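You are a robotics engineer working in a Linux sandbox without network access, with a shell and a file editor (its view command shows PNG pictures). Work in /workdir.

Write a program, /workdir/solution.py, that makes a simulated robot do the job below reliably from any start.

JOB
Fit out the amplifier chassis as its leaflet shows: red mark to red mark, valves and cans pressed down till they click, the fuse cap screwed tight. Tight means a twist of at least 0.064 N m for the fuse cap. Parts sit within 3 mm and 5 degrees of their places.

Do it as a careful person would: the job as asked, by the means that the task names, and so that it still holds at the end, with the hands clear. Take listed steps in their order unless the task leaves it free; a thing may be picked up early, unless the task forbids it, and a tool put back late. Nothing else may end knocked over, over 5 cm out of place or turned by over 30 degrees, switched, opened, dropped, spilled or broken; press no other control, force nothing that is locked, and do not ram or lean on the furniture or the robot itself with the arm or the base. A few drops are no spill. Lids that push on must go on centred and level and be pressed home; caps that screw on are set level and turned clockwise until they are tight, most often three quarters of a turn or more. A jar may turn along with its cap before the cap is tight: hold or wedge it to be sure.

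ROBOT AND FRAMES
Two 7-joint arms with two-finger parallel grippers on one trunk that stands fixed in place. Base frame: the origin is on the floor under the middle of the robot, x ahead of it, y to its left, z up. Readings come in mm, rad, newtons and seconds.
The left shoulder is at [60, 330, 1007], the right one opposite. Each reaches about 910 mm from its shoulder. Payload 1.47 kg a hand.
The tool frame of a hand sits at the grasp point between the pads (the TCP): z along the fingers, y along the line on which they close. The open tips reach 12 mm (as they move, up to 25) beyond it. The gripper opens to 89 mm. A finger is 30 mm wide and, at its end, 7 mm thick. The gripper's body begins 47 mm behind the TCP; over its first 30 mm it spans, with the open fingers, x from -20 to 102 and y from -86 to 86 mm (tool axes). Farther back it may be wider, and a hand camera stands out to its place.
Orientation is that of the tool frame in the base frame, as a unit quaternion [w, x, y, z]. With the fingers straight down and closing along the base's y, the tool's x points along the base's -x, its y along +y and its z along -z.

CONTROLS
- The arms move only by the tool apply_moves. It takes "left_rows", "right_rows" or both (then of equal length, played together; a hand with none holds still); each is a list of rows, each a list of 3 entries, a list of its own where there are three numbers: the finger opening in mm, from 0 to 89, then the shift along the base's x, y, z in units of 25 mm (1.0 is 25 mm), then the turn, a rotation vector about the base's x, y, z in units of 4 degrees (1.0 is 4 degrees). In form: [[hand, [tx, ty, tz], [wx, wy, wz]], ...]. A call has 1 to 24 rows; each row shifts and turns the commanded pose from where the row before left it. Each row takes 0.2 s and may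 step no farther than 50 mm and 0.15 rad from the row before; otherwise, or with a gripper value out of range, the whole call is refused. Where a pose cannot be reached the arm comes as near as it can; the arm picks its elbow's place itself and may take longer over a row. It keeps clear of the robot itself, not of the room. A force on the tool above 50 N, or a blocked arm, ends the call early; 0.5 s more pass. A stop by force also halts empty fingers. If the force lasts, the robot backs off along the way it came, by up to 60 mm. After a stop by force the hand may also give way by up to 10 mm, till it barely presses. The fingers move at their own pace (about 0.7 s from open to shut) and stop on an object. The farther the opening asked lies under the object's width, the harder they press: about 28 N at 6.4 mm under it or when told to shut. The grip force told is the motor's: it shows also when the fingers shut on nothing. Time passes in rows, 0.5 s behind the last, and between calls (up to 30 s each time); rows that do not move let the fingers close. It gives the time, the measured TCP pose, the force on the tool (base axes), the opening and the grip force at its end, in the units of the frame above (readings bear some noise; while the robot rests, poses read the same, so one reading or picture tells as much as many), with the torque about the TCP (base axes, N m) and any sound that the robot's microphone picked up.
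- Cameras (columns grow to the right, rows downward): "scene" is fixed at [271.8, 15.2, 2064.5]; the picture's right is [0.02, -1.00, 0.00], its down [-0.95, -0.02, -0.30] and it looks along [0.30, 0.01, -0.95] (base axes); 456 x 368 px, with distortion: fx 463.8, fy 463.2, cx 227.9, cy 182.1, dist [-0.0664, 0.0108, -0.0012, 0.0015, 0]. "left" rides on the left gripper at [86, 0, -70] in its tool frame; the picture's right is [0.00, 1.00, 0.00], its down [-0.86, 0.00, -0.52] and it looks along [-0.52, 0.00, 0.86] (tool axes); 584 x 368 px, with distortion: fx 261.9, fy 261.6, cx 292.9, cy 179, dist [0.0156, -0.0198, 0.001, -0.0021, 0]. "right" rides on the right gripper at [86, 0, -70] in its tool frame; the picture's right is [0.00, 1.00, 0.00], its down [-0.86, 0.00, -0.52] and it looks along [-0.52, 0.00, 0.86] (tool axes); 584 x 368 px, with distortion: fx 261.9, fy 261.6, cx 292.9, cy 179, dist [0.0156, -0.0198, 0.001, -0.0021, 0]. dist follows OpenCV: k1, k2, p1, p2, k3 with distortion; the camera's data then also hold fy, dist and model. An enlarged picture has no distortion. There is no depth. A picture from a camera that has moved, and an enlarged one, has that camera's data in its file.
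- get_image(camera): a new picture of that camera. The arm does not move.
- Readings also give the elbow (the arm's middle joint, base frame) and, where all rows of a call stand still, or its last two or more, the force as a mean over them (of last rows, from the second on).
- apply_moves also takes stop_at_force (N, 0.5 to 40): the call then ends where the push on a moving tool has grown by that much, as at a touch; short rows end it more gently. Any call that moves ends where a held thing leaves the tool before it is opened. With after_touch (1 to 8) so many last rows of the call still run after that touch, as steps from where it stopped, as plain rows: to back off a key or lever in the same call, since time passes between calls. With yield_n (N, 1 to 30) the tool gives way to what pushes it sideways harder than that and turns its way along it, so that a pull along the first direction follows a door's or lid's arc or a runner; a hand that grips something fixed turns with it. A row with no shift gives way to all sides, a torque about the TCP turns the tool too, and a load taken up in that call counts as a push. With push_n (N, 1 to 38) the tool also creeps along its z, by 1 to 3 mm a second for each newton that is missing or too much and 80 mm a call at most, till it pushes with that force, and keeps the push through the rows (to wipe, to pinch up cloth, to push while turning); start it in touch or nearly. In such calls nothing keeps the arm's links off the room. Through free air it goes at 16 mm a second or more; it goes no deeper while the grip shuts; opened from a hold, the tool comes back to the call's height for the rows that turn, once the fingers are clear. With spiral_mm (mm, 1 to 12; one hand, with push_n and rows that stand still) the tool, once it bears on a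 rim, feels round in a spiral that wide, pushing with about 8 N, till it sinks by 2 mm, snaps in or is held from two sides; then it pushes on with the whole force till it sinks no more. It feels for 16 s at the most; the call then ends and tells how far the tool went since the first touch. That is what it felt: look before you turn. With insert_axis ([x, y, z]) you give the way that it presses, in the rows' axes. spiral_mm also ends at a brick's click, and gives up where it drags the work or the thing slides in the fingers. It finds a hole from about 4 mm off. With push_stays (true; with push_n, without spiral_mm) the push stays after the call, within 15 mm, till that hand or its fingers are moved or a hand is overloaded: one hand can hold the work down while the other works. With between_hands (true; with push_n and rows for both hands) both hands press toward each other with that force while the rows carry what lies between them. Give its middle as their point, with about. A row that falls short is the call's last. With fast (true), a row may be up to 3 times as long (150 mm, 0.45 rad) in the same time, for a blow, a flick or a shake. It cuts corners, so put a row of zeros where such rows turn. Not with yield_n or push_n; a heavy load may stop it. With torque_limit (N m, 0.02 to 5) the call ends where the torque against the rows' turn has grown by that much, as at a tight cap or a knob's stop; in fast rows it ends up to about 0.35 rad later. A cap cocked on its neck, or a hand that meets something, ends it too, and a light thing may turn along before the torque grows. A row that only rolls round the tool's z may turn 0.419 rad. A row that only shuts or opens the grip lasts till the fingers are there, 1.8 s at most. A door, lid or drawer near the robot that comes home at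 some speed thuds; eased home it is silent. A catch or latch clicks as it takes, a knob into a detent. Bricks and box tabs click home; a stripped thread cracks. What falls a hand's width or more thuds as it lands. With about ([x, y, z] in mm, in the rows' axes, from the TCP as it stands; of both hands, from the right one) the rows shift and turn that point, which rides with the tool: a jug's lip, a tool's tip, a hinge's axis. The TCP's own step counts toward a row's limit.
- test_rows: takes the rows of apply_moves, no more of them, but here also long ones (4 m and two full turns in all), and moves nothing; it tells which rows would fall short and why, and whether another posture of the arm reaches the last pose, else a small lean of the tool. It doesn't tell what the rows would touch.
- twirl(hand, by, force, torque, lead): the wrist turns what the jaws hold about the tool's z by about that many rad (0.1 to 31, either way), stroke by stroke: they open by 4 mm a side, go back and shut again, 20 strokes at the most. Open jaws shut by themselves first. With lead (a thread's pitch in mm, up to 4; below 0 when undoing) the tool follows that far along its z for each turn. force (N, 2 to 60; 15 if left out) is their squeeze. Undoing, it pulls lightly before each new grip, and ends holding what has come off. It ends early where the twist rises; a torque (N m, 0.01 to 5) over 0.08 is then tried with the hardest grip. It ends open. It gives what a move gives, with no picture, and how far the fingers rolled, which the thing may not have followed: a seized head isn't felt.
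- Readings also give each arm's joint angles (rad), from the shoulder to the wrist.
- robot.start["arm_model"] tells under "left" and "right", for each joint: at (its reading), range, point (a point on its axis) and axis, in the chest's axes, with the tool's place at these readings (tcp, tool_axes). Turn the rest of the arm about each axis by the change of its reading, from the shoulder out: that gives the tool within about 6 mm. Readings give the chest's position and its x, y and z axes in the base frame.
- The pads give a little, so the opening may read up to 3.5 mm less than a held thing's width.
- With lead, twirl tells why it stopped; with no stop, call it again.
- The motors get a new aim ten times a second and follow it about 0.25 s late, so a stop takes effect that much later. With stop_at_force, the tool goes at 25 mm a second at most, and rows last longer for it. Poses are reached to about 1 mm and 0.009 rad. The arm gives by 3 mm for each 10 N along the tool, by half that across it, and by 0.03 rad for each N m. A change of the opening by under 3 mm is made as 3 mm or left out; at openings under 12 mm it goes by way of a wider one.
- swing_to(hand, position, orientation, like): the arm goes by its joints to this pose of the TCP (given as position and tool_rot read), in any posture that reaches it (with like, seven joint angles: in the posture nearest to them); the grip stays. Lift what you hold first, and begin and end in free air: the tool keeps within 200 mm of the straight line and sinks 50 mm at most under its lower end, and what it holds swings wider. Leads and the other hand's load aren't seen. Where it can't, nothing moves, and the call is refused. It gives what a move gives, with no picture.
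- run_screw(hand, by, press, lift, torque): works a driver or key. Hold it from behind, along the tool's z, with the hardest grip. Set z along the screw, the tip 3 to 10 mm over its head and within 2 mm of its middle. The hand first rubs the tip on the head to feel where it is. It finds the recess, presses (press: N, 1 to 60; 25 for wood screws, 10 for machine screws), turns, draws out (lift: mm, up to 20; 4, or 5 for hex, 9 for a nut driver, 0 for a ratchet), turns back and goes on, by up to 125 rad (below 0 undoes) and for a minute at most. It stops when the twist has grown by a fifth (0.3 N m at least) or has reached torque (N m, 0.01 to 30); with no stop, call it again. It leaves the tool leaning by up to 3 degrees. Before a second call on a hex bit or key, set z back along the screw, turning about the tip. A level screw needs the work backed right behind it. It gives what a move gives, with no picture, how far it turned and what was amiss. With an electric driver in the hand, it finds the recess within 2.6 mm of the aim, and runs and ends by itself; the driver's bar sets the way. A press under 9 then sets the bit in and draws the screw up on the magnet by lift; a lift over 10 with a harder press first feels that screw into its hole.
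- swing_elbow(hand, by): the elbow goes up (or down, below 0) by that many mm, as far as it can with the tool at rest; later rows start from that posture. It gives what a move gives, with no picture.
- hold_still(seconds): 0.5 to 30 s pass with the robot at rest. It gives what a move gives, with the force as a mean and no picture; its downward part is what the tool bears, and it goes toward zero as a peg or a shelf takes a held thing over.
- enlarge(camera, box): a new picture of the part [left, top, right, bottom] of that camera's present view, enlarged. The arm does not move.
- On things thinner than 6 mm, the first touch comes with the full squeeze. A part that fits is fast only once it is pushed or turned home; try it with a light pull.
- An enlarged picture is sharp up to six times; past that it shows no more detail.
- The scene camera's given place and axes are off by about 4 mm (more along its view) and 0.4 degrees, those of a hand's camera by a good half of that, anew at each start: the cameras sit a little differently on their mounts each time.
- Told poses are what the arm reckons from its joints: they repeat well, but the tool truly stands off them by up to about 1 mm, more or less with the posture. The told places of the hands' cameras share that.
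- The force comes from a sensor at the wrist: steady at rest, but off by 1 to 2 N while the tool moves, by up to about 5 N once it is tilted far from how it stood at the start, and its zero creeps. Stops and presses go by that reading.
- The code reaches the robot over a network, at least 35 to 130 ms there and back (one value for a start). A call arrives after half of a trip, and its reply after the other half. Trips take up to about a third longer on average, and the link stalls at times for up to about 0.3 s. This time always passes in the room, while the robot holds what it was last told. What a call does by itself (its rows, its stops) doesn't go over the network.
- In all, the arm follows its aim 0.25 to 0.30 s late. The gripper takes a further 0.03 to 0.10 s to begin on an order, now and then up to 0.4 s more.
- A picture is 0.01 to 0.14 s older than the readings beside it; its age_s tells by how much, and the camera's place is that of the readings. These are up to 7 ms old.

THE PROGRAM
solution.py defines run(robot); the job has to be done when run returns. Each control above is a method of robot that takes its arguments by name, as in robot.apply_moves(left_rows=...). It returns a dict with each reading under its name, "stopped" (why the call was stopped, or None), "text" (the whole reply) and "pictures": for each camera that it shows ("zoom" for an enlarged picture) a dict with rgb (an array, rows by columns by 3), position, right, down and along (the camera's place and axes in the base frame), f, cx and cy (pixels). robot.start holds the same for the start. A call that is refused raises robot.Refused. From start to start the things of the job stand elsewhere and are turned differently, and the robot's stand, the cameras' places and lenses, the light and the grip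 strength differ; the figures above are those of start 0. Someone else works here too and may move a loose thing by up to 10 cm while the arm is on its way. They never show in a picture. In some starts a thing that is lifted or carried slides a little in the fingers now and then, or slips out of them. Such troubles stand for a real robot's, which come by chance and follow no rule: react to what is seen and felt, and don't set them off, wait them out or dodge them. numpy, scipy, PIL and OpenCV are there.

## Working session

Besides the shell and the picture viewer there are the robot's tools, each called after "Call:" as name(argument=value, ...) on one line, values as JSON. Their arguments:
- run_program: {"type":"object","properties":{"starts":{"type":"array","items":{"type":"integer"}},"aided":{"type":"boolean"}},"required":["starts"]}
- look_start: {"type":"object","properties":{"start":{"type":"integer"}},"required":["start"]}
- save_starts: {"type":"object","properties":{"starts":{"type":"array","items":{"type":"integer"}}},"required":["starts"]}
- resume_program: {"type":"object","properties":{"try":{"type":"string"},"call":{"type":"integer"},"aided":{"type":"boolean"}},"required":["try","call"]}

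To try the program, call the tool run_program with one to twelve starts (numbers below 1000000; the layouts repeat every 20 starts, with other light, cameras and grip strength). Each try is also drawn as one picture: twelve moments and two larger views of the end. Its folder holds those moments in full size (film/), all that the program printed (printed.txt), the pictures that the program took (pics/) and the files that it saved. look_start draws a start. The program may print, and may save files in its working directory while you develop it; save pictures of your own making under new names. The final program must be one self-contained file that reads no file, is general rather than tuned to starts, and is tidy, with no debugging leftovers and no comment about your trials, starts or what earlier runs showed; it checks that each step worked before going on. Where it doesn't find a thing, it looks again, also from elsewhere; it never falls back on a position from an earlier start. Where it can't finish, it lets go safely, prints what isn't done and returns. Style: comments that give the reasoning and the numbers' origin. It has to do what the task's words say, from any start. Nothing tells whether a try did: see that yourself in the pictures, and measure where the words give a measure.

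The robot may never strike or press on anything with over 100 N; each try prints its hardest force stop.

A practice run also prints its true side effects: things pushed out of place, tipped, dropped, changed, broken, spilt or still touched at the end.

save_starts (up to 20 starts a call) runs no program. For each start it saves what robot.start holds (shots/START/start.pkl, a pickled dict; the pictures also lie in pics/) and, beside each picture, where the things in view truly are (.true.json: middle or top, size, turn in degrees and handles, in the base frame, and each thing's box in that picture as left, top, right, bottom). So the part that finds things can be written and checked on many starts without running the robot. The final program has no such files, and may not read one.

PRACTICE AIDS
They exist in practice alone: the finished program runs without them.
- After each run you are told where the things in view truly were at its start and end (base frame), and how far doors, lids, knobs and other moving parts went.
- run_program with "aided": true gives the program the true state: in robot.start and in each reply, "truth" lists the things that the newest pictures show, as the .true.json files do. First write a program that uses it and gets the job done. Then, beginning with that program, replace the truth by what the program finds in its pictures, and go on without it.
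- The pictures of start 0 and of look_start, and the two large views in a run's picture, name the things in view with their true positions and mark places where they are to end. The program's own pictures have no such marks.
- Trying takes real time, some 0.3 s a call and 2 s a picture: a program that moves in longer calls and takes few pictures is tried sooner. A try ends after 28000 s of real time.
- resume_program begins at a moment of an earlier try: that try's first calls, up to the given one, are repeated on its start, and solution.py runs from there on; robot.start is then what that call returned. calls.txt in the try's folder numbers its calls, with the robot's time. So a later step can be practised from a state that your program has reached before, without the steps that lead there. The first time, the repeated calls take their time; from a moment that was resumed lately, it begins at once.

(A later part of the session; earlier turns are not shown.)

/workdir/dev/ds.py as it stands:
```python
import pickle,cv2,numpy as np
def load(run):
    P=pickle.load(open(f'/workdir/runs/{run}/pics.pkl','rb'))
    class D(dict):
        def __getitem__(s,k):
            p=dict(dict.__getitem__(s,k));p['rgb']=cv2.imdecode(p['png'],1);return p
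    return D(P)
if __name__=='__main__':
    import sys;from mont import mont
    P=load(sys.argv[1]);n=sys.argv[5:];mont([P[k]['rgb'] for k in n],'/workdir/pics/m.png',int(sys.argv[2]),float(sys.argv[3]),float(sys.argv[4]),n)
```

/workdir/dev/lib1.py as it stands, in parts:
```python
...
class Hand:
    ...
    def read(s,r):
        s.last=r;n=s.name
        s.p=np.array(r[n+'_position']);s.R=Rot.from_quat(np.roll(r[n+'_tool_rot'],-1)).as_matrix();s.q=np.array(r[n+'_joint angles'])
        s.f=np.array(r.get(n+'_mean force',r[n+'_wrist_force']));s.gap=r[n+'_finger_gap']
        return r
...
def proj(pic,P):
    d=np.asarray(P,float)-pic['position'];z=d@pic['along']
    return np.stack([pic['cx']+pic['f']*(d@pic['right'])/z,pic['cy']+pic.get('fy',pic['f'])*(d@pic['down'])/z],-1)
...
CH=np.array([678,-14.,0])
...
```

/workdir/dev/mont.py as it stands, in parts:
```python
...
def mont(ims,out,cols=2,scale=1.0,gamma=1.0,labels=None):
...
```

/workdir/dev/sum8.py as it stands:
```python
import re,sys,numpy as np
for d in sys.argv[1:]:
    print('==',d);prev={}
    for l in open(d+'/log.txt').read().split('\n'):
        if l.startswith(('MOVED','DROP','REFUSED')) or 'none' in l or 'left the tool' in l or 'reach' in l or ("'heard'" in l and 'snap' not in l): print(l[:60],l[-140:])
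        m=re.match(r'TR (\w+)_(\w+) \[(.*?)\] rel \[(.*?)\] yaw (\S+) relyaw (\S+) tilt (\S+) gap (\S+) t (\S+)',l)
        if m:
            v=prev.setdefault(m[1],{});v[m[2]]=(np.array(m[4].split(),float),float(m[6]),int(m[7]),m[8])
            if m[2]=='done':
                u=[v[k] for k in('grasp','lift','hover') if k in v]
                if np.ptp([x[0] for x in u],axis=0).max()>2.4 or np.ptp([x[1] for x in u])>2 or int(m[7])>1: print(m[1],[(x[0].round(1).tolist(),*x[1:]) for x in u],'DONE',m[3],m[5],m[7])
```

Call:
run_program(starts=[9,10,11,12,13,14,15,16,17,18,19,6], aided=true)

```text
start 9: the program ran to its end; ended at 543 s after 407 calls; force stops 0; side effects: none; picture: runs/017_start9/film.png
truly, at the start (base frame, mm): fuse middle [608.0, -254.0, 764.0], turned -90.0 degrees; small valve middle [608.0, 321.0, 779.0], turned -90.0 degrees; small valve middle [608.0, 261.0, 779.0], turned -50.0 degrees; small valve middle [608.0, 201.0, 779.0], turned -125.0 degrees; small valve middle [678.0, 321.0, 779.0], turned -75.0 degrees; screening can middle [773.0, -239.0, 774.0], turned -90.0 degrees; screening can middle [773.0, -304.0, 774.0], turned -90.0 degrees; screening can middle [693.0, -269.0, 774.0], turned -90.0 degrees; screening can middle [693.0, -334.0, 774.0], turned -90.0 degrees; power valve middle [783.0, 316.0, 803.0], turned -120.0 degrees; power valve middle [763.0, 241.0, 803.0], turned -65.0 degrees; rectifier valve middle [683.0, 206.0, 792.0], turned -45.0 degrees; fuse cap middle [608.0, -324.0, 761.0], turned -90.0 degrees
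truly, at the end (base frame, mm): small valve middle [628.0, 66.0, 828.0], turned -90.0 degrees; small valve middle [628.0, 11.0, 828.0], turned -90.0 degrees; small valve middle [628.0, -44.0, 828.0], turned -90.0 degrees; small valve middle [628.0, 121.0, 828.0], turned -90.0 degrees; screening can middle [628.0, 121.0, 834.0], turned -50.0 degrees; screening can middle [628.0, 66.0, 834.0], turned -81.0 degrees; screening can middle [628.0, 11.0, 834.0], turned -85.0 degrees; screening can middle [628.0, -44.0, 834.0], turned -91.0 degrees; power valve middle [719.0, 20.0, 853.0], turned -90.0 degrees; power valve middle [718.0, -48.0, 853.0], turned -90.0 degrees; rectifier valve middle [638.0, -150.0, 841.0], turned -90.0 degrees; fuse cap middle [623.0, -96.0, 827.0], turned -83.0 degrees

start 10: the program ran to its end; ended at 564 s after 412 calls; force stops 0; side effects: none; picture: runs/017_start10/film.png
truly, at the start (base frame, mm): fuse middle [608.0, -254.0, 764.0], turned -90.0 degrees; small valve middle [608.0, 321.0, 779.0], turned -90.0 degrees; small valve middle [608.0, 261.0, 779.0], turned -50.0 degrees; small valve middle [608.0, 201.0, 779.0], turned -125.0 degrees; small valve middle [678.0, 321.0, 779.0], turned -75.0 degrees; screening can middle [773.0, -239.0, 774.0], turned -90.0 degrees; screening can middle [773.0, -304.0, 774.0], turned -90.0 degrees; screening can middle [693.0, -269.0, 774.0], turned -90.0 degrees; screening can middle [693.0, -334.0, 774.0], turned -90.0 degrees; power valve middle [783.0, 316.0, 803.0], turned -120.0 degrees; power valve middle [763.0, 241.0, 803.0], turned -65.0 degrees; rectifier valve middle [683.0, 206.0, 792.0], turned -45.0 degrees; fuse cap middle [608.0, -324.0, 761.0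], turned -90.0 degrees; amplifier chassis middle [678.0, -14.0, 803.0], turned -90.0 degrees
truly, at the end (base frame, mm): small valve middle [628.0, 66.0, 828.0], turned -90.0 degrees; small valve middle [628.0, 11.0, 828.0], turned -90.0 degrees; small valve middle [628.0, -44.0, 828.0], turned -90.0 degrees; small valve middle [628.0, 121.0, 828.0], turned -90.0 degrees; screening can middle [628.0, 121.0, 834.0], turned -50.0 degrees; screening can middle [628.0, 66.0, 834.0], turned -81.0 degrees; screening can middle [628.0, 11.0, 834.0], turned -86.0 degrees; screening can middle [628.0, -44.0, 834.0], turned -91.0 degrees; power valve middle [719.0, 20.0, 853.0], turned -90.0 degrees; power valve middle [718.0, -48.0, 853.0], turned -90.0 degrees; rectifier valve middle [638.0, -150.0, 842.0], turned -90.0 degrees; fuse cap middle [623.0, -96.0, 827.0], turned -82.0 degrees

start 11: the program ran to its end; ended at 541 s after 408 calls; force stops 0; side effects: none; picture: runs/017_start11/film.png
truly, at the start (base frame, mm): fuse middle [608.0, -254.0, 764.0], turned -90.0 degrees; small valve middle [608.0, 321.0, 779.0], turned -90.0 degrees; small valve middle [608.0, 261.0, 779.0], turned -50.0 degrees; small valve middle [608.0, 201.0, 779.0], turned -125.0 degrees; small valve middle [678.0, 321.0, 779.0], turned -75.0 degrees; screening can middle [773.0, -239.0, 774.0], turned -90.0 degrees; screening can middle [773.0, -304.0, 774.0], turned -90.0 degrees; screening can middle [693.0, -269.0, 774.0], turned -90.0 degrees; screening can middle [693.0, -334.0, 774.0], turned -90.0 degrees; power valve middle [783.0, 316.0, 803.0], turned -120.0 degrees; power valve middle [763.0, 241.0, 803.0], turned -65.0 degrees; rectifier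 valve middle [683.0, 206.0, 792.0], turned -45.0 degrees; fuse cap middle [608.0, -324.0, 761.0], turned -90.0 degrees; amplifier chassis middle [678.0, -14.0, 803.0], turned -90.0 degrees
truly, at the end (base frame, mm): small valve middle [628.0, 66.0, 828.0], turned -90.0 degrees; small valve middle [628.0, 11.0, 828.0], turned -90.0 degrees; small valve middle [628.0, -44.0, 828.0], turned -90.0 degrees; small valve middle [628.0, 121.0, 828.0], turned -90.0 degrees; screening can middle [628.0, 121.0, 834.0], turned -59.0 degrees; screening can middle [628.0, 66.0, 834.0], turned -80.0 degrees; screening can middle [628.0, 11.0, 834.0], turned -86.0 degrees; screening can middle [628.0, -44.0, 834.0], turned -91.0 degrees; power valve middle [718.0, 20.0, 853.0], turned -90.0 degrees; power valve middle [717.0, -46.0, 853.0], turned -93.0 degrees; rectifier valve middle [638.0, -150.0, 842.0], turned -90.0 degrees; fuse cap middle [623.0, -96.0, 827.0], turned -86.0 degrees

start 12: the program ran to its end; ended at 552 s after 409 calls; force stops 0; side effects: none; picture: runs/017_start12/film.png
truly, at the start (base frame, mm): fuse middle [608.0, -254.0, 764.0], turned -90.0 degrees; small valve middle [608.0, 321.0, 779.0], turned -90.0 degrees; small valve middle [608.0, 261.0, 779.0], turned -50.0 degrees; small valve middle [608.0, 201.0, 779.0], turned -125.0 degrees; small valve middle [678.0, 321.0, 779.0], turned -75.0 degrees; screening can middle [773.0, -239.0, 774.0], turned -90.0 degrees; screening can middle [773.0, -304.0, 774.0], turned -90.0 degrees; screening can middle [693.0, -269.0, 774.0], turned -90.0 degrees; screening can middle [693.0, -334.0, 774.0], turned -90.0 degrees; power valve middle [783.0, 316.0, 803.0],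 turned -120.0 degrees; power valve middle [763.0, 241.0, 803.0], turned -65.0 degrees; rectifier valve middle [683.0, 206.0, 792.0], turned -45.0 degrees; fuse cap middle [608.0, -324.0, 761.0], turned -90.0 degrees
truly, at the end (base frame, mm): small valve middle [628.0, 66.0, 828.0], turned -90.0 degrees; small valve middle [628.0, 11.0, 828.0], turned -90.0 degrees; small valve middle [628.0, -44.0, 828.0], turned -91.0 degrees; small valve middle [628.0, 121.0, 828.0], turned -91.0 degrees; screening can middle [628.0, 121.0, 834.0], turned -50.0 degrees; screening can middle [628.0, 66.0, 834.0], turned -80.0 degrees; screening can middle [628.0, 11.0, 834.0], turned -86.0 degrees; screening can middle [628.0, -44.0, 834.0], turned -90.0 degrees; power valve middle [719.0, 20.0, 853.0], turned -90.0 degrees; power valve middle [718.0, -48.0, 853.0], turned -90.0 degrees; rectifier valve middle [638.0, -150.0, 841.0], turned -90.0 degrees; fuse cap middle [623.0, -96.0, 827.0], turned -83.0 degrees

start 13: the program ran to its end; ended at 527 s after 401 calls; force stops 0; side effects: none; picture: runs/017_start13/film.png
truly, at the start (base frame, mm): fuse middle [608.0, -254.0, 764.0], turned -90.0 degrees; small valve middle [608.0, 321.0, 779.0], turned -90.0 degrees; small valve middle [608.0, 261.0, 779.0], turned -50.0 degrees; small valve middle [608.0, 201.0, 779.0], turned -125.0 degrees; small valve middle [678.0, 321.0, 779.0], turned -75.0 degrees; screening can middle [773.0, -239.0, 774.0], turned -90.0 degrees; screening can middle [773.0, -304.0, 774.0], turned -90.0 degrees; screening can middle [693.0, -269.0, 774.0], turned -90.0 degrees; screening can middle [693.0, -334.0, 774.0], turned -90.0 degrees; power valve middle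 [783.0, 316.0, 803.0], turned -120.0 degrees; power valve middle [763.0, 241.0, 803.0], turned -65.0 degrees; rectifier valve middle [683.0, 206.0, 792.0], turned -45.0 degrees; fuse cap middle [608.0, -324.0, 761.0], turned -90.0 degrees
truly, at the end (base frame, mm): small valve middle [628.0, 66.0, 828.0], turned -90.0 degrees; small valve middle [628.0, 11.0, 828.0], turned -90.0 degrees; small valve middle [628.0, -44.0, 828.0], turned -90.0 degrees; small valve middle [628.0, 121.0, 828.0], turned -90.0 degrees; screening can middle [628.0, 121.0, 834.0], turned -39.0 degrees; screening can middle [628.0, 66.0, 834.0], turned -80.0 degrees; screening can middle [628.0, 11.0, 834.0], turned -85.0 degrees; screening can middle [628.0, -44.0, 834.0], turned -90.0 degrees; power valve middle [718.0, 19.0, 853.0], turned -90.0 degrees; power valve middle [718.0, -48.0, 853.0], turned -90.0 degrees; rectifier valve middle [638.0, -150.0, 842.0], turned -90.0 degrees; fuse cap middle [623.0, -96.0, 827.0], turned 163.0 degrees

start 14: the program ran to its end; ended at 528 s after 405 calls; force stops 0; side effects: none; picture: runs/017_start14/film.png
truly, at the start (base frame, mm): fuse middle [608.0, -254.0, 764.0], turned -90.0 degrees; small valve middle [608.0, 321.0, 779.0], turned -90.0 degrees; small valve middle [608.0, 261.0, 779.0], turned -50.0 degrees; small valve middle [608.0, 201.0, 779.0], turned -125.0 degrees; small valve middle [678.0, 321.0, 779.0], turned -75.0 degrees; screening can middle [773.0, -239.0, 774.0], turned -90.0 degrees; screening can middle [773.0, -304.0, 774.0], turned -90.0 degrees; screening can middle [693.0, -269.0, 774.0], turned -90.0 degrees; screening can middle [693.0, -334.0, 774.0], turned -90.0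 degrees; power valve middle [783.0, 316.0, 803.0], turned -120.0 degrees; power valve middle [763.0, 241.0, 803.0], turned -65.0 degrees; rectifier valve middle [683.0, 206.0, 792.0], turned -45.0 degrees; fuse cap middle [608.0, -324.0, 761.0], turned -90.0 degrees
truly, at the end (base frame, mm): small valve middle [628.0, 66.0, 828.0], turned -91.0 degrees; small valve middle [628.0, 11.0, 828.0], turned -90.0 degrees; small valve middle [628.0, -44.0, 828.0], turned -90.0 degrees; small valve middle [628.0, 121.0, 828.0], turned -90.0 degrees; screening can middle [628.0, 121.0, 834.0], turned -51.0 degrees; screening can middle [628.0, 66.0, 834.0], turned -80.0 degrees; screening can middle [628.0, 11.0, 834.0], turned -85.0 degrees; screening can middle [628.0, -44.0, 834.0], turned -90.0 degrees; power valve middle [718.0, 20.0, 853.0], turned -90.0 degrees; power valve middle [718.0, -48.0, 853.0], turned -90.0 degrees; rectifier valve middle [638.0, -150.0, 842.0], turned -90.0 degrees; fuse cap middle [623.0, -96.0, 827.0], turned -84.0 degrees

start 15: the program ran to its end; ended at 539 s after 404 calls; force stops 0; side effects: none; picture: runs/017_start15/film.png
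truly, at the start (base frame, mm): fuse middle [608.0, -254.0, 764.0], turned -90.0 degrees; small valve middle [608.0, 321.0, 779.0], turned -90.0 degrees; small valve middle [608.0, 261.0, 779.0], turned -50.0 degrees; small valve middle [608.0, 201.0, 779.0], turned -125.0 degrees; small valve middle [678.0, 321.0, 779.0], turned -75.0 degrees; screening can middle [773.0, -239.0, 774.0], turned -90.0 degrees; screening can middle [773.0, -304.0, 774.0], turned -90.0 degrees; screening can middle [693.0, -269.0, 774.0], turned -90.0 degrees; screening can middle [693.0, -334.0, 774.0], turned -90.0 degrees; power valve middle [783.0, 316.0, 803.0], turned -120.0 degrees; power valve middle [763.0, 241.0, 803.0], turned -65.0 degrees; rectifier valve middle [683.0, 206.0, 792.0], turned -45.0 degrees; fuse cap middle [608.0, -324.0, 761.0], turned -90.0 degrees; amplifier chassis middle [678.0, -14.0, 803.0], turned -90.0 degrees; amplifier board middle [698.0, -14.0, 751.0], turned -90.0 degrees
truly, at the end (base frame, mm): fuse middle [623.0, -96.0, 818.0], turned -94.0 degrees; small valve middle [628.0, 66.0, 828.0], turned -90.0 degrees; small valve middle [628.0, 11.0, 828.0], turned -90.0 degrees; small valve middle [628.0, -44.0, 828.0], turned -90.0 degrees; small valve middle [628.0, 121.0, 828.0], turned -90.0 degrees; screening can middle [628.0, 121.0, 834.0], turned -51.0 degrees; screening can middle [628.0, 66.0, 834.0], turned -80.0 degrees; screening can middle [628.0, 11.0, 834.0], turned -86.0 degrees; screening can middle [628.0, -44.0, 834.0], turned -90.0 degrees; power valve middle [718.0, 20.0, 853.0], turned -90.0 degrees; power valve middle [718.0, -48.0, 853.0], turned -90.0 degrees; rectifier valve middle [638.0, -150.0, 842.0], turned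 -89.0 degrees; fuse cap middle [623.0, -96.0, 827.0], turned 112.0 degrees

start 16: the program ran to its end; ended at 556 s after 399 calls; force stops 0; side effects: none; picture: runs/017_start16/film.png
truly, at the start (base frame, mm): fuse middle [608.0, -254.0, 764.0], turned -90.0 degrees; small valve middle [608.0, 321.0, 779.0], turned -90.0 degrees; small valve middle [608.0, 261.0, 779.0], turned -50.0 degrees; small valve middle [608.0, 201.0, 779.0], turned -125.0 degrees; small valve middle [678.0, 321.0, 779.0], turned -75.0 degrees; screening can middle [773.0, -239.0, 774.0], turned -90.0 degrees; screening can middle [773.0, -304.0, 774.0], turned -90.0 degrees; screening can middle [693.0, -269.0, 774.0], turned -90.0 degrees; screening can middle [693.0, -334.0, 774.0], turned -90.0 degrees; power valve middle [783.0, 316.0, 803.0], turned -120.0 degrees; power valve middle [763.0, 241.0, 803.0], turned -65.0 degrees; rectifier valve middle [683.0, 206.0, 792.0], turned -45.0 degrees; fuse cap middle [608.0, -324.0, 761.0], turned -90.0 degrees
truly, at the end (base frame, mm): small valve middle [628.0, 66.0, 828.0], turned -90.0 degrees; small valve middle [628.0, 11.0, 828.0], turned -91.0 degrees; small valve middle [628.0, -44.0, 828.0], turned -93.0 degrees; small valve middle [628.0, 121.0, 828.0], turned -91.0 degrees; screening can middle [628.0, 121.0, 834.0], turned -54.0 degrees; screening can middle [628.0, 66.0, 834.0], turned -85.0 degrees; screening can middle [628.0, 11.0, 834.0], turned -85.0 degrees; screening can middle [628.0, -44.0, 834.0], turned -90.0 degrees; power valve middle [719.0, 20.0, 853.0], turned -90.0 degrees; power valve middle [718.0, -48.0, 853.0], turned -90.0 degrees; rectifier valve middle [638.0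, -150.0, 842.0], turned -90.0 degrees; fuse cap middle [623.0, -96.0, 827.0], turned -83.0 degrees

start 17: the program ran to its end; ended at 547 s after 412 calls; force stops 0; side effects: none; picture: runs/017_start17/film.png
truly, at the start (base frame, mm): fuse middle [608.0, -254.0, 764.0], turned -90.0 degrees; small valve middle [608.0, 321.0, 779.0], turned -90.0 degrees; small valve middle [608.0, 261.0, 779.0], turned -50.0 degrees; small valve middle [608.0, 201.0, 779.0], turned -125.0 degrees; small valve middle [678.0, 321.0, 779.0], turned -75.0 degrees; screening can middle [773.0, -239.0, 774.0], turned -90.0 degrees; screening can middle [773.0, -304.0, 774.0], turned -90.0 degrees; screening can middle [693.0, -269.0, 774.0], turned -90.0 degrees; screening can middle [693.0, -334.0, 774.0], turned -90.0 degrees; power valve middle [783.0, 316.0, 803.0], turned -120.0 degrees; power valve middle [763.0, 241.0, 803.0], turned -65.0 degrees; rectifier valve middle [683.0, 206.0, 792.0], turned -45.0 degrees; fuse cap middle [608.0, -324.0, 761.0], turned -90.0 degrees
truly, at the end (base frame, mm): small valve middle [628.0, 66.0, 828.0], turned -90.0 degrees; small valve middle [628.0, 11.0, 828.0], turned -90.0 degrees; small valve middle [628.0, -44.0, 828.0], turned -90.0 degrees; small valve middle [628.0, 121.0, 828.0], turned -90.0 degrees; screening can middle [628.0, 121.0, 834.0], turned -43.0 degrees; screening can middle [628.0, 66.0, 834.0], turned -80.0 degrees; screening can middle [628.0, 11.0, 834.0], turned -85.0 degrees; screening can middle [628.0, -44.0, 834.0], turned -90.0 degrees; power valve middle [719.0, 20.0, 853.0], turned -90.0 degrees; power valve middle [718.0, -48.0, 853.0], turned -90.0 degrees; rectifier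 valve middle [638.0, -150.0, 841.0], turned -90.0 degrees; fuse cap middle [623.0, -96.0, 827.0], turned -83.0 degrees

start 18: the program ran to its end; ended at 533 s after 402 calls; force stops 0; side effects: none; picture: runs/017_start18/film.png
truly, at the start (base frame, mm): fuse middle [608.0, -254.0, 764.0], turned -90.0 degrees; small valve middle [608.0, 321.0, 779.0], turned -90.0 degrees; small valve middle [608.0, 261.0, 779.0], turned -50.0 degrees; small valve middle [608.0, 201.0, 779.0], turned -125.0 degrees; small valve middle [678.0, 321.0, 779.0], turned -75.0 degrees; screening can middle [773.0, -239.0, 774.0], turned -90.0 degrees; screening can middle [773.0, -304.0, 774.0], turned -90.0 degrees; screening can middle [693.0, -269.0, 774.0], turned -90.0 degrees; screening can middle [693.0, -334.0, 774.0], turned -90.0 degrees; power valve middle [783.0, 316.0, 803.0], turned -120.0 degrees; power valve middle [763.0, 241.0, 803.0], turned -65.0 degrees; rectifier valve middle [683.0, 206.0, 792.0], turned -45.0 degrees; fuse cap middle [608.0, -324.0, 761.0], turned -90.0 degrees; amplifier chassis middle [678.0, -14.0, 803.0], turned -90.0 degrees
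truly, at the end (base frame, mm): small valve middle [628.0, 66.0, 828.0], turned -90.0 degrees; small valve middle [628.0, 11.0, 828.0], turned -90.0 degrees; small valve middle [628.0, -44.0, 828.0], turned -90.0 degrees; small valve middle [628.0, 121.0, 828.0], turned -90.0 degrees; screening can middle [628.0, 121.0, 834.0], turned -50.0 degrees; screening can middle [628.0, 66.0, 834.0], turned -81.0 degrees; screening can middle [628.0, 11.0, 834.0], turned -85.0 degrees; screening can middle [628.0, -44.0, 834.0], turned -91.0 degrees; power valve middle [719.0, 20.0, 853.0], turned -90.0 degrees; power valve middle [719.0, -48.0, 853.0], turned -92.0 degrees; rectifier valve middle [638.0, -150.0, 842.0], turned -90.0 degrees; fuse cap middle [623.0, -96.0, 827.0], turned -82.0 degrees

start 19: the program ran to its end; ended at 538 s after 411 calls; force stops 0; side effects: none; picture: runs/017_start19/film.png
truly, at the start (base frame, mm): fuse middle [608.0, -254.0, 764.0], turned -90.0 degrees; small valve middle [608.0, 321.0, 779.0], turned -90.0 degrees; small valve middle [608.0, 261.0, 779.0], turned -50.0 degrees; small valve middle [608.0, 201.0, 779.0], turned -125.0 degrees; small valve middle [678.0, 321.0, 779.0], turned -75.0 degrees; screening can middle [773.0, -239.0, 774.0], turned -90.0 degrees; screening can middle [773.0, -304.0, 774.0], turned -90.0 degrees; screening can middle [693.0, -269.0, 774.0], turned -90.0 degrees; screening can middle [693.0, -334.0, 774.0], turned -90.0 degrees; power valve middle [783.0, 316.0, 803.0], turned -120.0 degrees; power valve middle [763.0, 241.0, 803.0], turned -65.0 degrees; rectifier valve middle [683.0, 206.0, 792.0], turned -45.0 degrees; fuse cap middle [608.0, -324.0, 761.0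], turned -90.0 degrees; amplifier chassis middle [678.0, -14.0, 803.0], turned -90.0 degrees
truly, at the end (base frame, mm): small valve middle [628.0, 66.0, 828.0], turned -90.0 degrees; small valve middle [628.0, 11.0, 828.0], turned -90.0 degrees; small valve middle [628.0, -44.0, 828.0], turned -90.0 degrees; small valve middle [628.0, 121.0, 828.0], turned -90.0 degrees; screening can middle [628.0, 121.0, 834.0], turned -58.0 degrees; screening can middle [628.0, 66.0, 834.0], turned -80.0 degrees; screening can middle [628.0, 11.0, 834.0], turned -90.0 degrees; screening can middle [628.0, -44.0, 834.0], turned -93.0 degrees; power valve middle [719.0, 20.0, 853.0], turned -90.0 degrees; power valve middle [718.0, -48.0, 853.0], turned -90.0 degrees; rectifier valve middle [638.0, -150.0, 842.0], turned -90.0 degrees; fuse cap middle [623.0, -96.0, 827.0], turned -84.0 degrees

start 6: the program ran to its end; ended at 554 s after 408 calls; force stops 0; side effects: none; picture: runs/017_start6/film.png
truly, at the start (base frame, mm): fuse middle [608.0, -254.0, 764.0], turned -90.0 degrees; small valve middle [608.0, 321.0, 779.0], turned -90.0 degrees; small valve middle [608.0, 261.0, 779.0], turned -50.0 degrees; small valve middle [608.0, 201.0, 779.0], turned -125.0 degrees; small valve middle [678.0, 321.0, 779.0], turned -75.0 degrees; screening can middle [773.0, -239.0, 774.0], turned -90.0 degrees; screening can middle [773.0, -304.0, 774.0], turned -90.0 degrees; screening can middle [693.0, -269.0, 774.0], turned -90.0 degrees; screening can middle [693.0, -334.0, 774.0], turned -90.0 degrees; power valve middle [783.0, 316.0, 803.0], turned -120.0 degrees; power valve middle [763.0, 241.0, 803.0], turned -65.0 degrees; rectifier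 valve middle [683.0, 206.0, 792.0], turned -45.0 degrees; fuse cap middle [608.0, -324.0, 761.0], turned -90.0 degrees
truly, at the end (base frame, mm): small valve middle [628.0, 66.0, 828.0], turned -90.0 degrees; small valve middle [628.0, 11.0, 828.0], turned -90.0 degrees; small valve middle [628.0, -44.0, 828.0], turned -90.0 degrees; small valve middle [628.0, 121.0, 828.0], turned -90.0 degrees; screening can middle [628.0, 121.0, 834.0], turned -50.0 degrees; screening can middle [628.0, 66.0, 834.0], turned -80.0 degrees; screening can middle [628.0, 11.0, 834.0], turned -85.0 degrees; screening can middle [628.0, -44.0, 834.0], turned -90.0 degrees; power valve middle [719.0, 20.0, 853.0], turned -90.0 degrees; power valve middle [718.0, -48.0, 852.0], turned -90.0 degrees; rectifier valve middle [638.0, -150.0, 842.0], turned -90.0 degrees; fuse cap middle [623.0, -96.0, 827.0], turned 117.0 degrees
```

```bash
cd /workdir; python3 dev/sum8.py runs/017_start* | cut -c1-260; grep -h -E "^(FUSE|CAP|TW)" runs/017_start*/log.txt | cut -c1-45 | paste - - -
```

```text
== runs/017_start10
== runs/017_start11
0fu [([0.2, -0.3, 30.8], -90.0, 0, '22.5'), ([0.5, -0.7, 31.1], -114.9, 0, '6.0'), ([0.4, -1.1, 31.6], -115.0, 0, '6.0')] DONE 622.0, -96.0, 818.0 -103.0 0
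2po [([-10.1, -1.0, 25.1], -59.9, 0, '48.5'), ([-10.2, 0.7, 24.5], -59.9, 1, '30.8'), ([-11.7, 0.5, 28.9], -62.3, 2, '30.5')] DONE 718.0, -49.0, 853.0 -92.0 0
MOVED screening can [ 773. -239.] {'name': 'screening can',  name': 'screening can', 'centre': [785.0, -191.0, 774.0], 'size': [27.0, 27.0, 53.0], 'yaw': -88.0, 'tilt': 0, 'foot_top_z': [748.0, 801.0]}
9sc [([-12.1, -0.2, 29.2], -67.9, 0, '43.2'), ([-12.2, -0.2, 28.8], -78.5, 1, '26.5'), ([-12.5, -0.7, 28.4], -78.2, 1, '26.5')] DONE 628.0, 121.0, 834.0 -59.0 0
== runs/017_start12
== runs/017_start13
MOVED screening can [ 773. -239.] {'name': 'screening can',  name': 'screening can', 'centre': [790.0, -183.0, 774.0], 'size': [27.0, 27.0, 53.0], 'yaw': -80.0, 'tilt': 0, 'foot_top_z': [748.0, 801.0]}
== runs/017_start14
== runs/017_start15
== runs/017_start16
5sm [([-7.3, 0.2, 20.2], -94.9, 0, '36.4'), ([-6.8, -0.5, 19.6], -95.1, 1, '20.8'), ([-7.8, -0.1, 23.0], -98.0, 1, '20.8')] DONE 628.0, -44.0, 828.0 -93.0 0
9sc [([-7.1, -0.6, 18.8], -70.2, 0, '42.8'), ([-6.1, 0.7, 18.3], -70.2, 0, '26.8'), ([-7.6, 0.6, 18.3], -73.8, 1, '26.4')] DONE 628.0, 121.0, 834.0 -54.0 0
10sc [([-7.4, -0.0, 18.2], -94.9, 0, '43.6'), ([-5.9, 0.6, 16.2], -95.4, 0, '26.8'), ([-6.6, 1.0, 18.1], -99.0, 2, '26.4')] DONE 628.0, 66.0, 834.0 -85.0 0
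== runs/017_start17
MOVED screening can [ 773. -239.] {'name': 'screening can',  name': 'screening can', 'centre': [730.0, -283.0, 774.0], 'size': [27.0, 27.0, 53.0], 'yaw': -83.0, 'tilt': 0, 'foot_top_z': [748.0, 801.0]}
== runs/017_start18
2po [([-9.5, 0.6, 24.7], -59.8, 0, '48.4'), ([-9.7, -0.2, 26.1], -61.9, 0, '30.8'), ([-10.5, 0.2, 26.1], -61.8, 3, '30.8')] DONE 718.0, -48.0, 853.0 -92.0 1
== runs/017_start19
9sc [([-6.9, 0.3, 19.1], -70.0, 0, '42.9'), ([-5.8, -0.4, 18.1], -70.0, 0, '26.9'), ([-7.3, 0.2, 19.1], -77.2, 1, '26.5')] DONE 628.0, 121.0, 834.0 -58.0 0
11sc [([-6.0, 0.0, 17.9], -95.1, 0, '43.7'), ([-5.1, -0.1, 17.1], -99.1, 0, '26.5'), ([-6.1, -0.4, 17.1], -99.8, 2, '26.5')] DONE 628.0, 11.0, 834.0 -90.0 0
12sc [([-6.0, 0.7, 17.5], -95.3, 0, '43.7'), ([-5.1, -0.3, 16.1], -96.0, 0, '26.9'), ([-6.4, -0.3, 17.2], -98.2, 0, '26.5')] DONE 628.0, -44.0, 834.0 -93.0 0
== runs/017_start6
== runs/017_start9
FUSE -14.0	CAP 852.5	TW [623.2 -97.  849.8] 12.27 the twist at the
FUSE -1.8999999999999773	CAP 851.0	TW [623.3 -97.  847.7] 12.27 the twist at the
FUSE -13.899999999999977	CAP 850.5	TW [623.4 -96.6 847.5] 12.252 the twist at th
FUSE -13.799999999999955	CAP 855.3	TW [622.6 -95.7 852.4] 14.486 the twist at th
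FUSE -2.7999999999999545	CAP 851.6	TW [623.  -96.2 847.4] 12.287 the twist at th
FUSE -14.299999999999955	CAP 856.5	TW [622.9 -96.2 852.5] 14.504 the twist at th
FUSE -14.299999999999955	CAP 851.7	TW [623.2 -95.8 848.7] 12.27 the twist at the
FUSE -13.799999999999955	CAP 851.0	TW [623.1 -96.6 846.6] 12.27 the twist at the
FUSE -13.200000000000045	CAP 851.8	TW [622.8 -96.1 848. ] 12.27 the twist at the
FUSE -14.399999999999977	CAP 851.5	TW [623.2 -96.1 848.5] 12.27 the twist at the
FUSE -15.299999999999955	CAP 854.9	TW [623.3 -96.4 851.4] 14.469 the twist at th
FUSE -14.700000000000045	CAP 851.1	TW [622.4 -96.6 848.2] 12.27 the twist at the
```

```bash
cd /workdir/dev; grep -hE "^(TR 9sc|MOVED)|changed" ../runs/017_start1[137]/log.txt | grep -v "^left shift\|^right shift" | cut -c1-125; python3 - <<'E'
from ds import load;from mont import mont;import numpy as np,cv2
exec(open('lib1.py').read())
P=load('017_start13');Q=load('017_start17');ims=[]
def box(p,lo,hi,col):
    c=np.array([[x,y,z] for x in(lo[0],hi[0]) for y in(lo[1],hi[1]) for z in(lo[2],hi[2])])+CH;uv=proj(p,c)
    for i in range(8):
        for b in(1,2,4):
            if not i&b: cv2.line(p['rgb'],tuple(np.int32(uv[i])),tuple(np.int32(uv[i|b])),col,1)
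for D,n in((P,'calr0'),(P,'calr2'),(P,'calr3'),(P,'calr4'),(P,'call3'),(P,'9sc_above'),(P,'9sc_grasp'),(Q,'9sc_grasp'),(P,'Sr')):
    p=D[n];p['rgb']=(255*(p['rgb']/255)**.6).astype(np.uint8)
    if n[0]=='c':
        box(p,(-85,-165,748),(85,165,798),(0,255,0))
        for s in(1,-1): box(p,(25,s*120-38,798),(55,s*120+38,858),(255,255,0))
    ims.append(p['rgb'])
mont(ims,'../pics/m.png',3,.9,1)
E
```

```text
TR 9sc_above [785.0, -191.0, 774.0] rel [-36.5  -49.13  83.5 ] yaw -88.0 relyaw -67.9 tilt 0 gap 43.2 t 396.1
MOVED screening can [ 773. -239.] {'name': 'screening can', 'centre': [785.0, -191.0, 774.0], 'size': [27.0, 27.0, 53.0], 'ya
TR 9sc_above [785.0, -191.0, 774.0] rel [-30.57  -0.94  85.6 ] yaw -88.0 relyaw -68.0 tilt 0 gap 43.2 t 398.9
right move [ 786.4 -191.7  805.6] err [ 1.4 -0.7 11.6] [-0.02  0.35 -0.13] w [ 54.72 -35.92] q [ 0.3   0.94 -0.12  1.21 -0.15
TR 9sc_grasp [785.0, -191.0, 774.0] rel [-12.1   -0.25  29.23] yaw -88.0 relyaw -67.9 tilt 0 gap 43.2 t 402.4
TR 9sc_lift [783.0, -190.0, 931.0] rel [-12.22  -0.16  28.76] yaw -98.0 relyaw -78.5 tilt 1 gap 26.5 t 407.1
TR 9sc_hover [627.0, 122.0, 887.0] rel [-12.53  -0.66  28.39] yaw -51.0 relyaw -78.2 tilt 1 gap 26.5 t 411.8
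TR 9sc_done [628.0, 121.0, 834.0] rel [-44.83  -0.91 117.55] yaw -59.0 relyaw -78.8 tilt 0 gap 40.5 t 429.4
TR 9sc_above [790.0, -183.0, 774.0] rel [-34.48 -57.92  84.33] yaw -80.0 relyaw -60.1 tilt 0 gap 42.8 t 393.8
MOVED screening can [ 773. -239.] {'name': 'screening can', 'centre': [790.0, -183.0, 774.0], 'size': [27.0, 27.0, 53.0], 'ya
TR 9sc_above [790.0, -183.0, 774.0] rel [-30.97   0.09  85.46] yaw -80.0 relyaw -60.1 tilt 0 gap 42.8 t 396.5
right move [ 791.9 -183.6  799.7] err [ 1.9 -0.6  5.7] [ 0.17  0.43 -0.45] w [ 47.63 -36.49] q [ 0.31  0.98 -0.12  1.15 -0.14
TR 9sc_grasp [790.0, -183.0, 774.0] rel [-10.47   0.11  23.56] yaw -80.0 relyaw -59.5 tilt 0 gap 42.8 t 400.2
TR 9sc_lift [788.0, -183.0, 936.0] rel [-9.55  0.29 22.39] yaw -79.0 relyaw -59.0 tilt 0 gap 26.4 t 404.4
TR 9sc_hover [624.0, 118.0, 888.0] rel [-10.48   0.63  23.25] yaw -38.0 relyaw -59.0 tilt 5 gap 26.4 t 408.9
TR 9sc_done [628.0, 121.0, 834.0] rel [-45.22  -0.95 119.01] yaw -39.0 relyaw -59.1 tilt 0 gap 40.3 t 424.0
TR 9sc_above [773.0, -239.0, 774.0] rel [-30.77   1.11  84.25] yaw -90.0 relyaw -70.1 tilt 0 gap 42.8 t 396.2
TR 9sc_grasp [730.0, -283.0, 774.0] rel [-30.58  56.72  10.32] yaw -83.0 relyaw -62.6 tilt 0 gap 42.8 t 399.7
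MOVED screening can [ 773. -239.] {'name': 'screening can', 'centre': [730.0, -283.0, 774.0], 'size': [27.0, 27.0, 53.0], 'ya
TR 9sc_above [730.0, -283.0, 774.0] rel [-29.97  -0.26  84.66] yaw -83.0 relyaw -63.1 tilt 0 gap 42.8 t 404.6
TR 9sc_grasp [730.0, -283.0, 774.0] rel [-7.24  0.26 18.75] yaw -83.0 relyaw -63.1 tilt 0 gap 42.8 t 408.1
TR 9sc_lift [730.0, -283.0, 943.0] rel [-5.99 -0.27 17.72] yaw -83.0 relyaw -62.5 tilt 1 gap 26.8 t 412.1
TR 9sc_hover [630.0, 123.0, 890.0] rel [-6.38 -0.14 18.46] yaw -39.0 relyaw -62.8 tilt 4 gap 26.8 t 417.2
TR 9sc_done [628.0, 121.0, 834.0] rel [-43.1   -0.97 117.55] yaw -43.0 relyaw -62.8 tilt 0 gap 40.4 t 434.4
```

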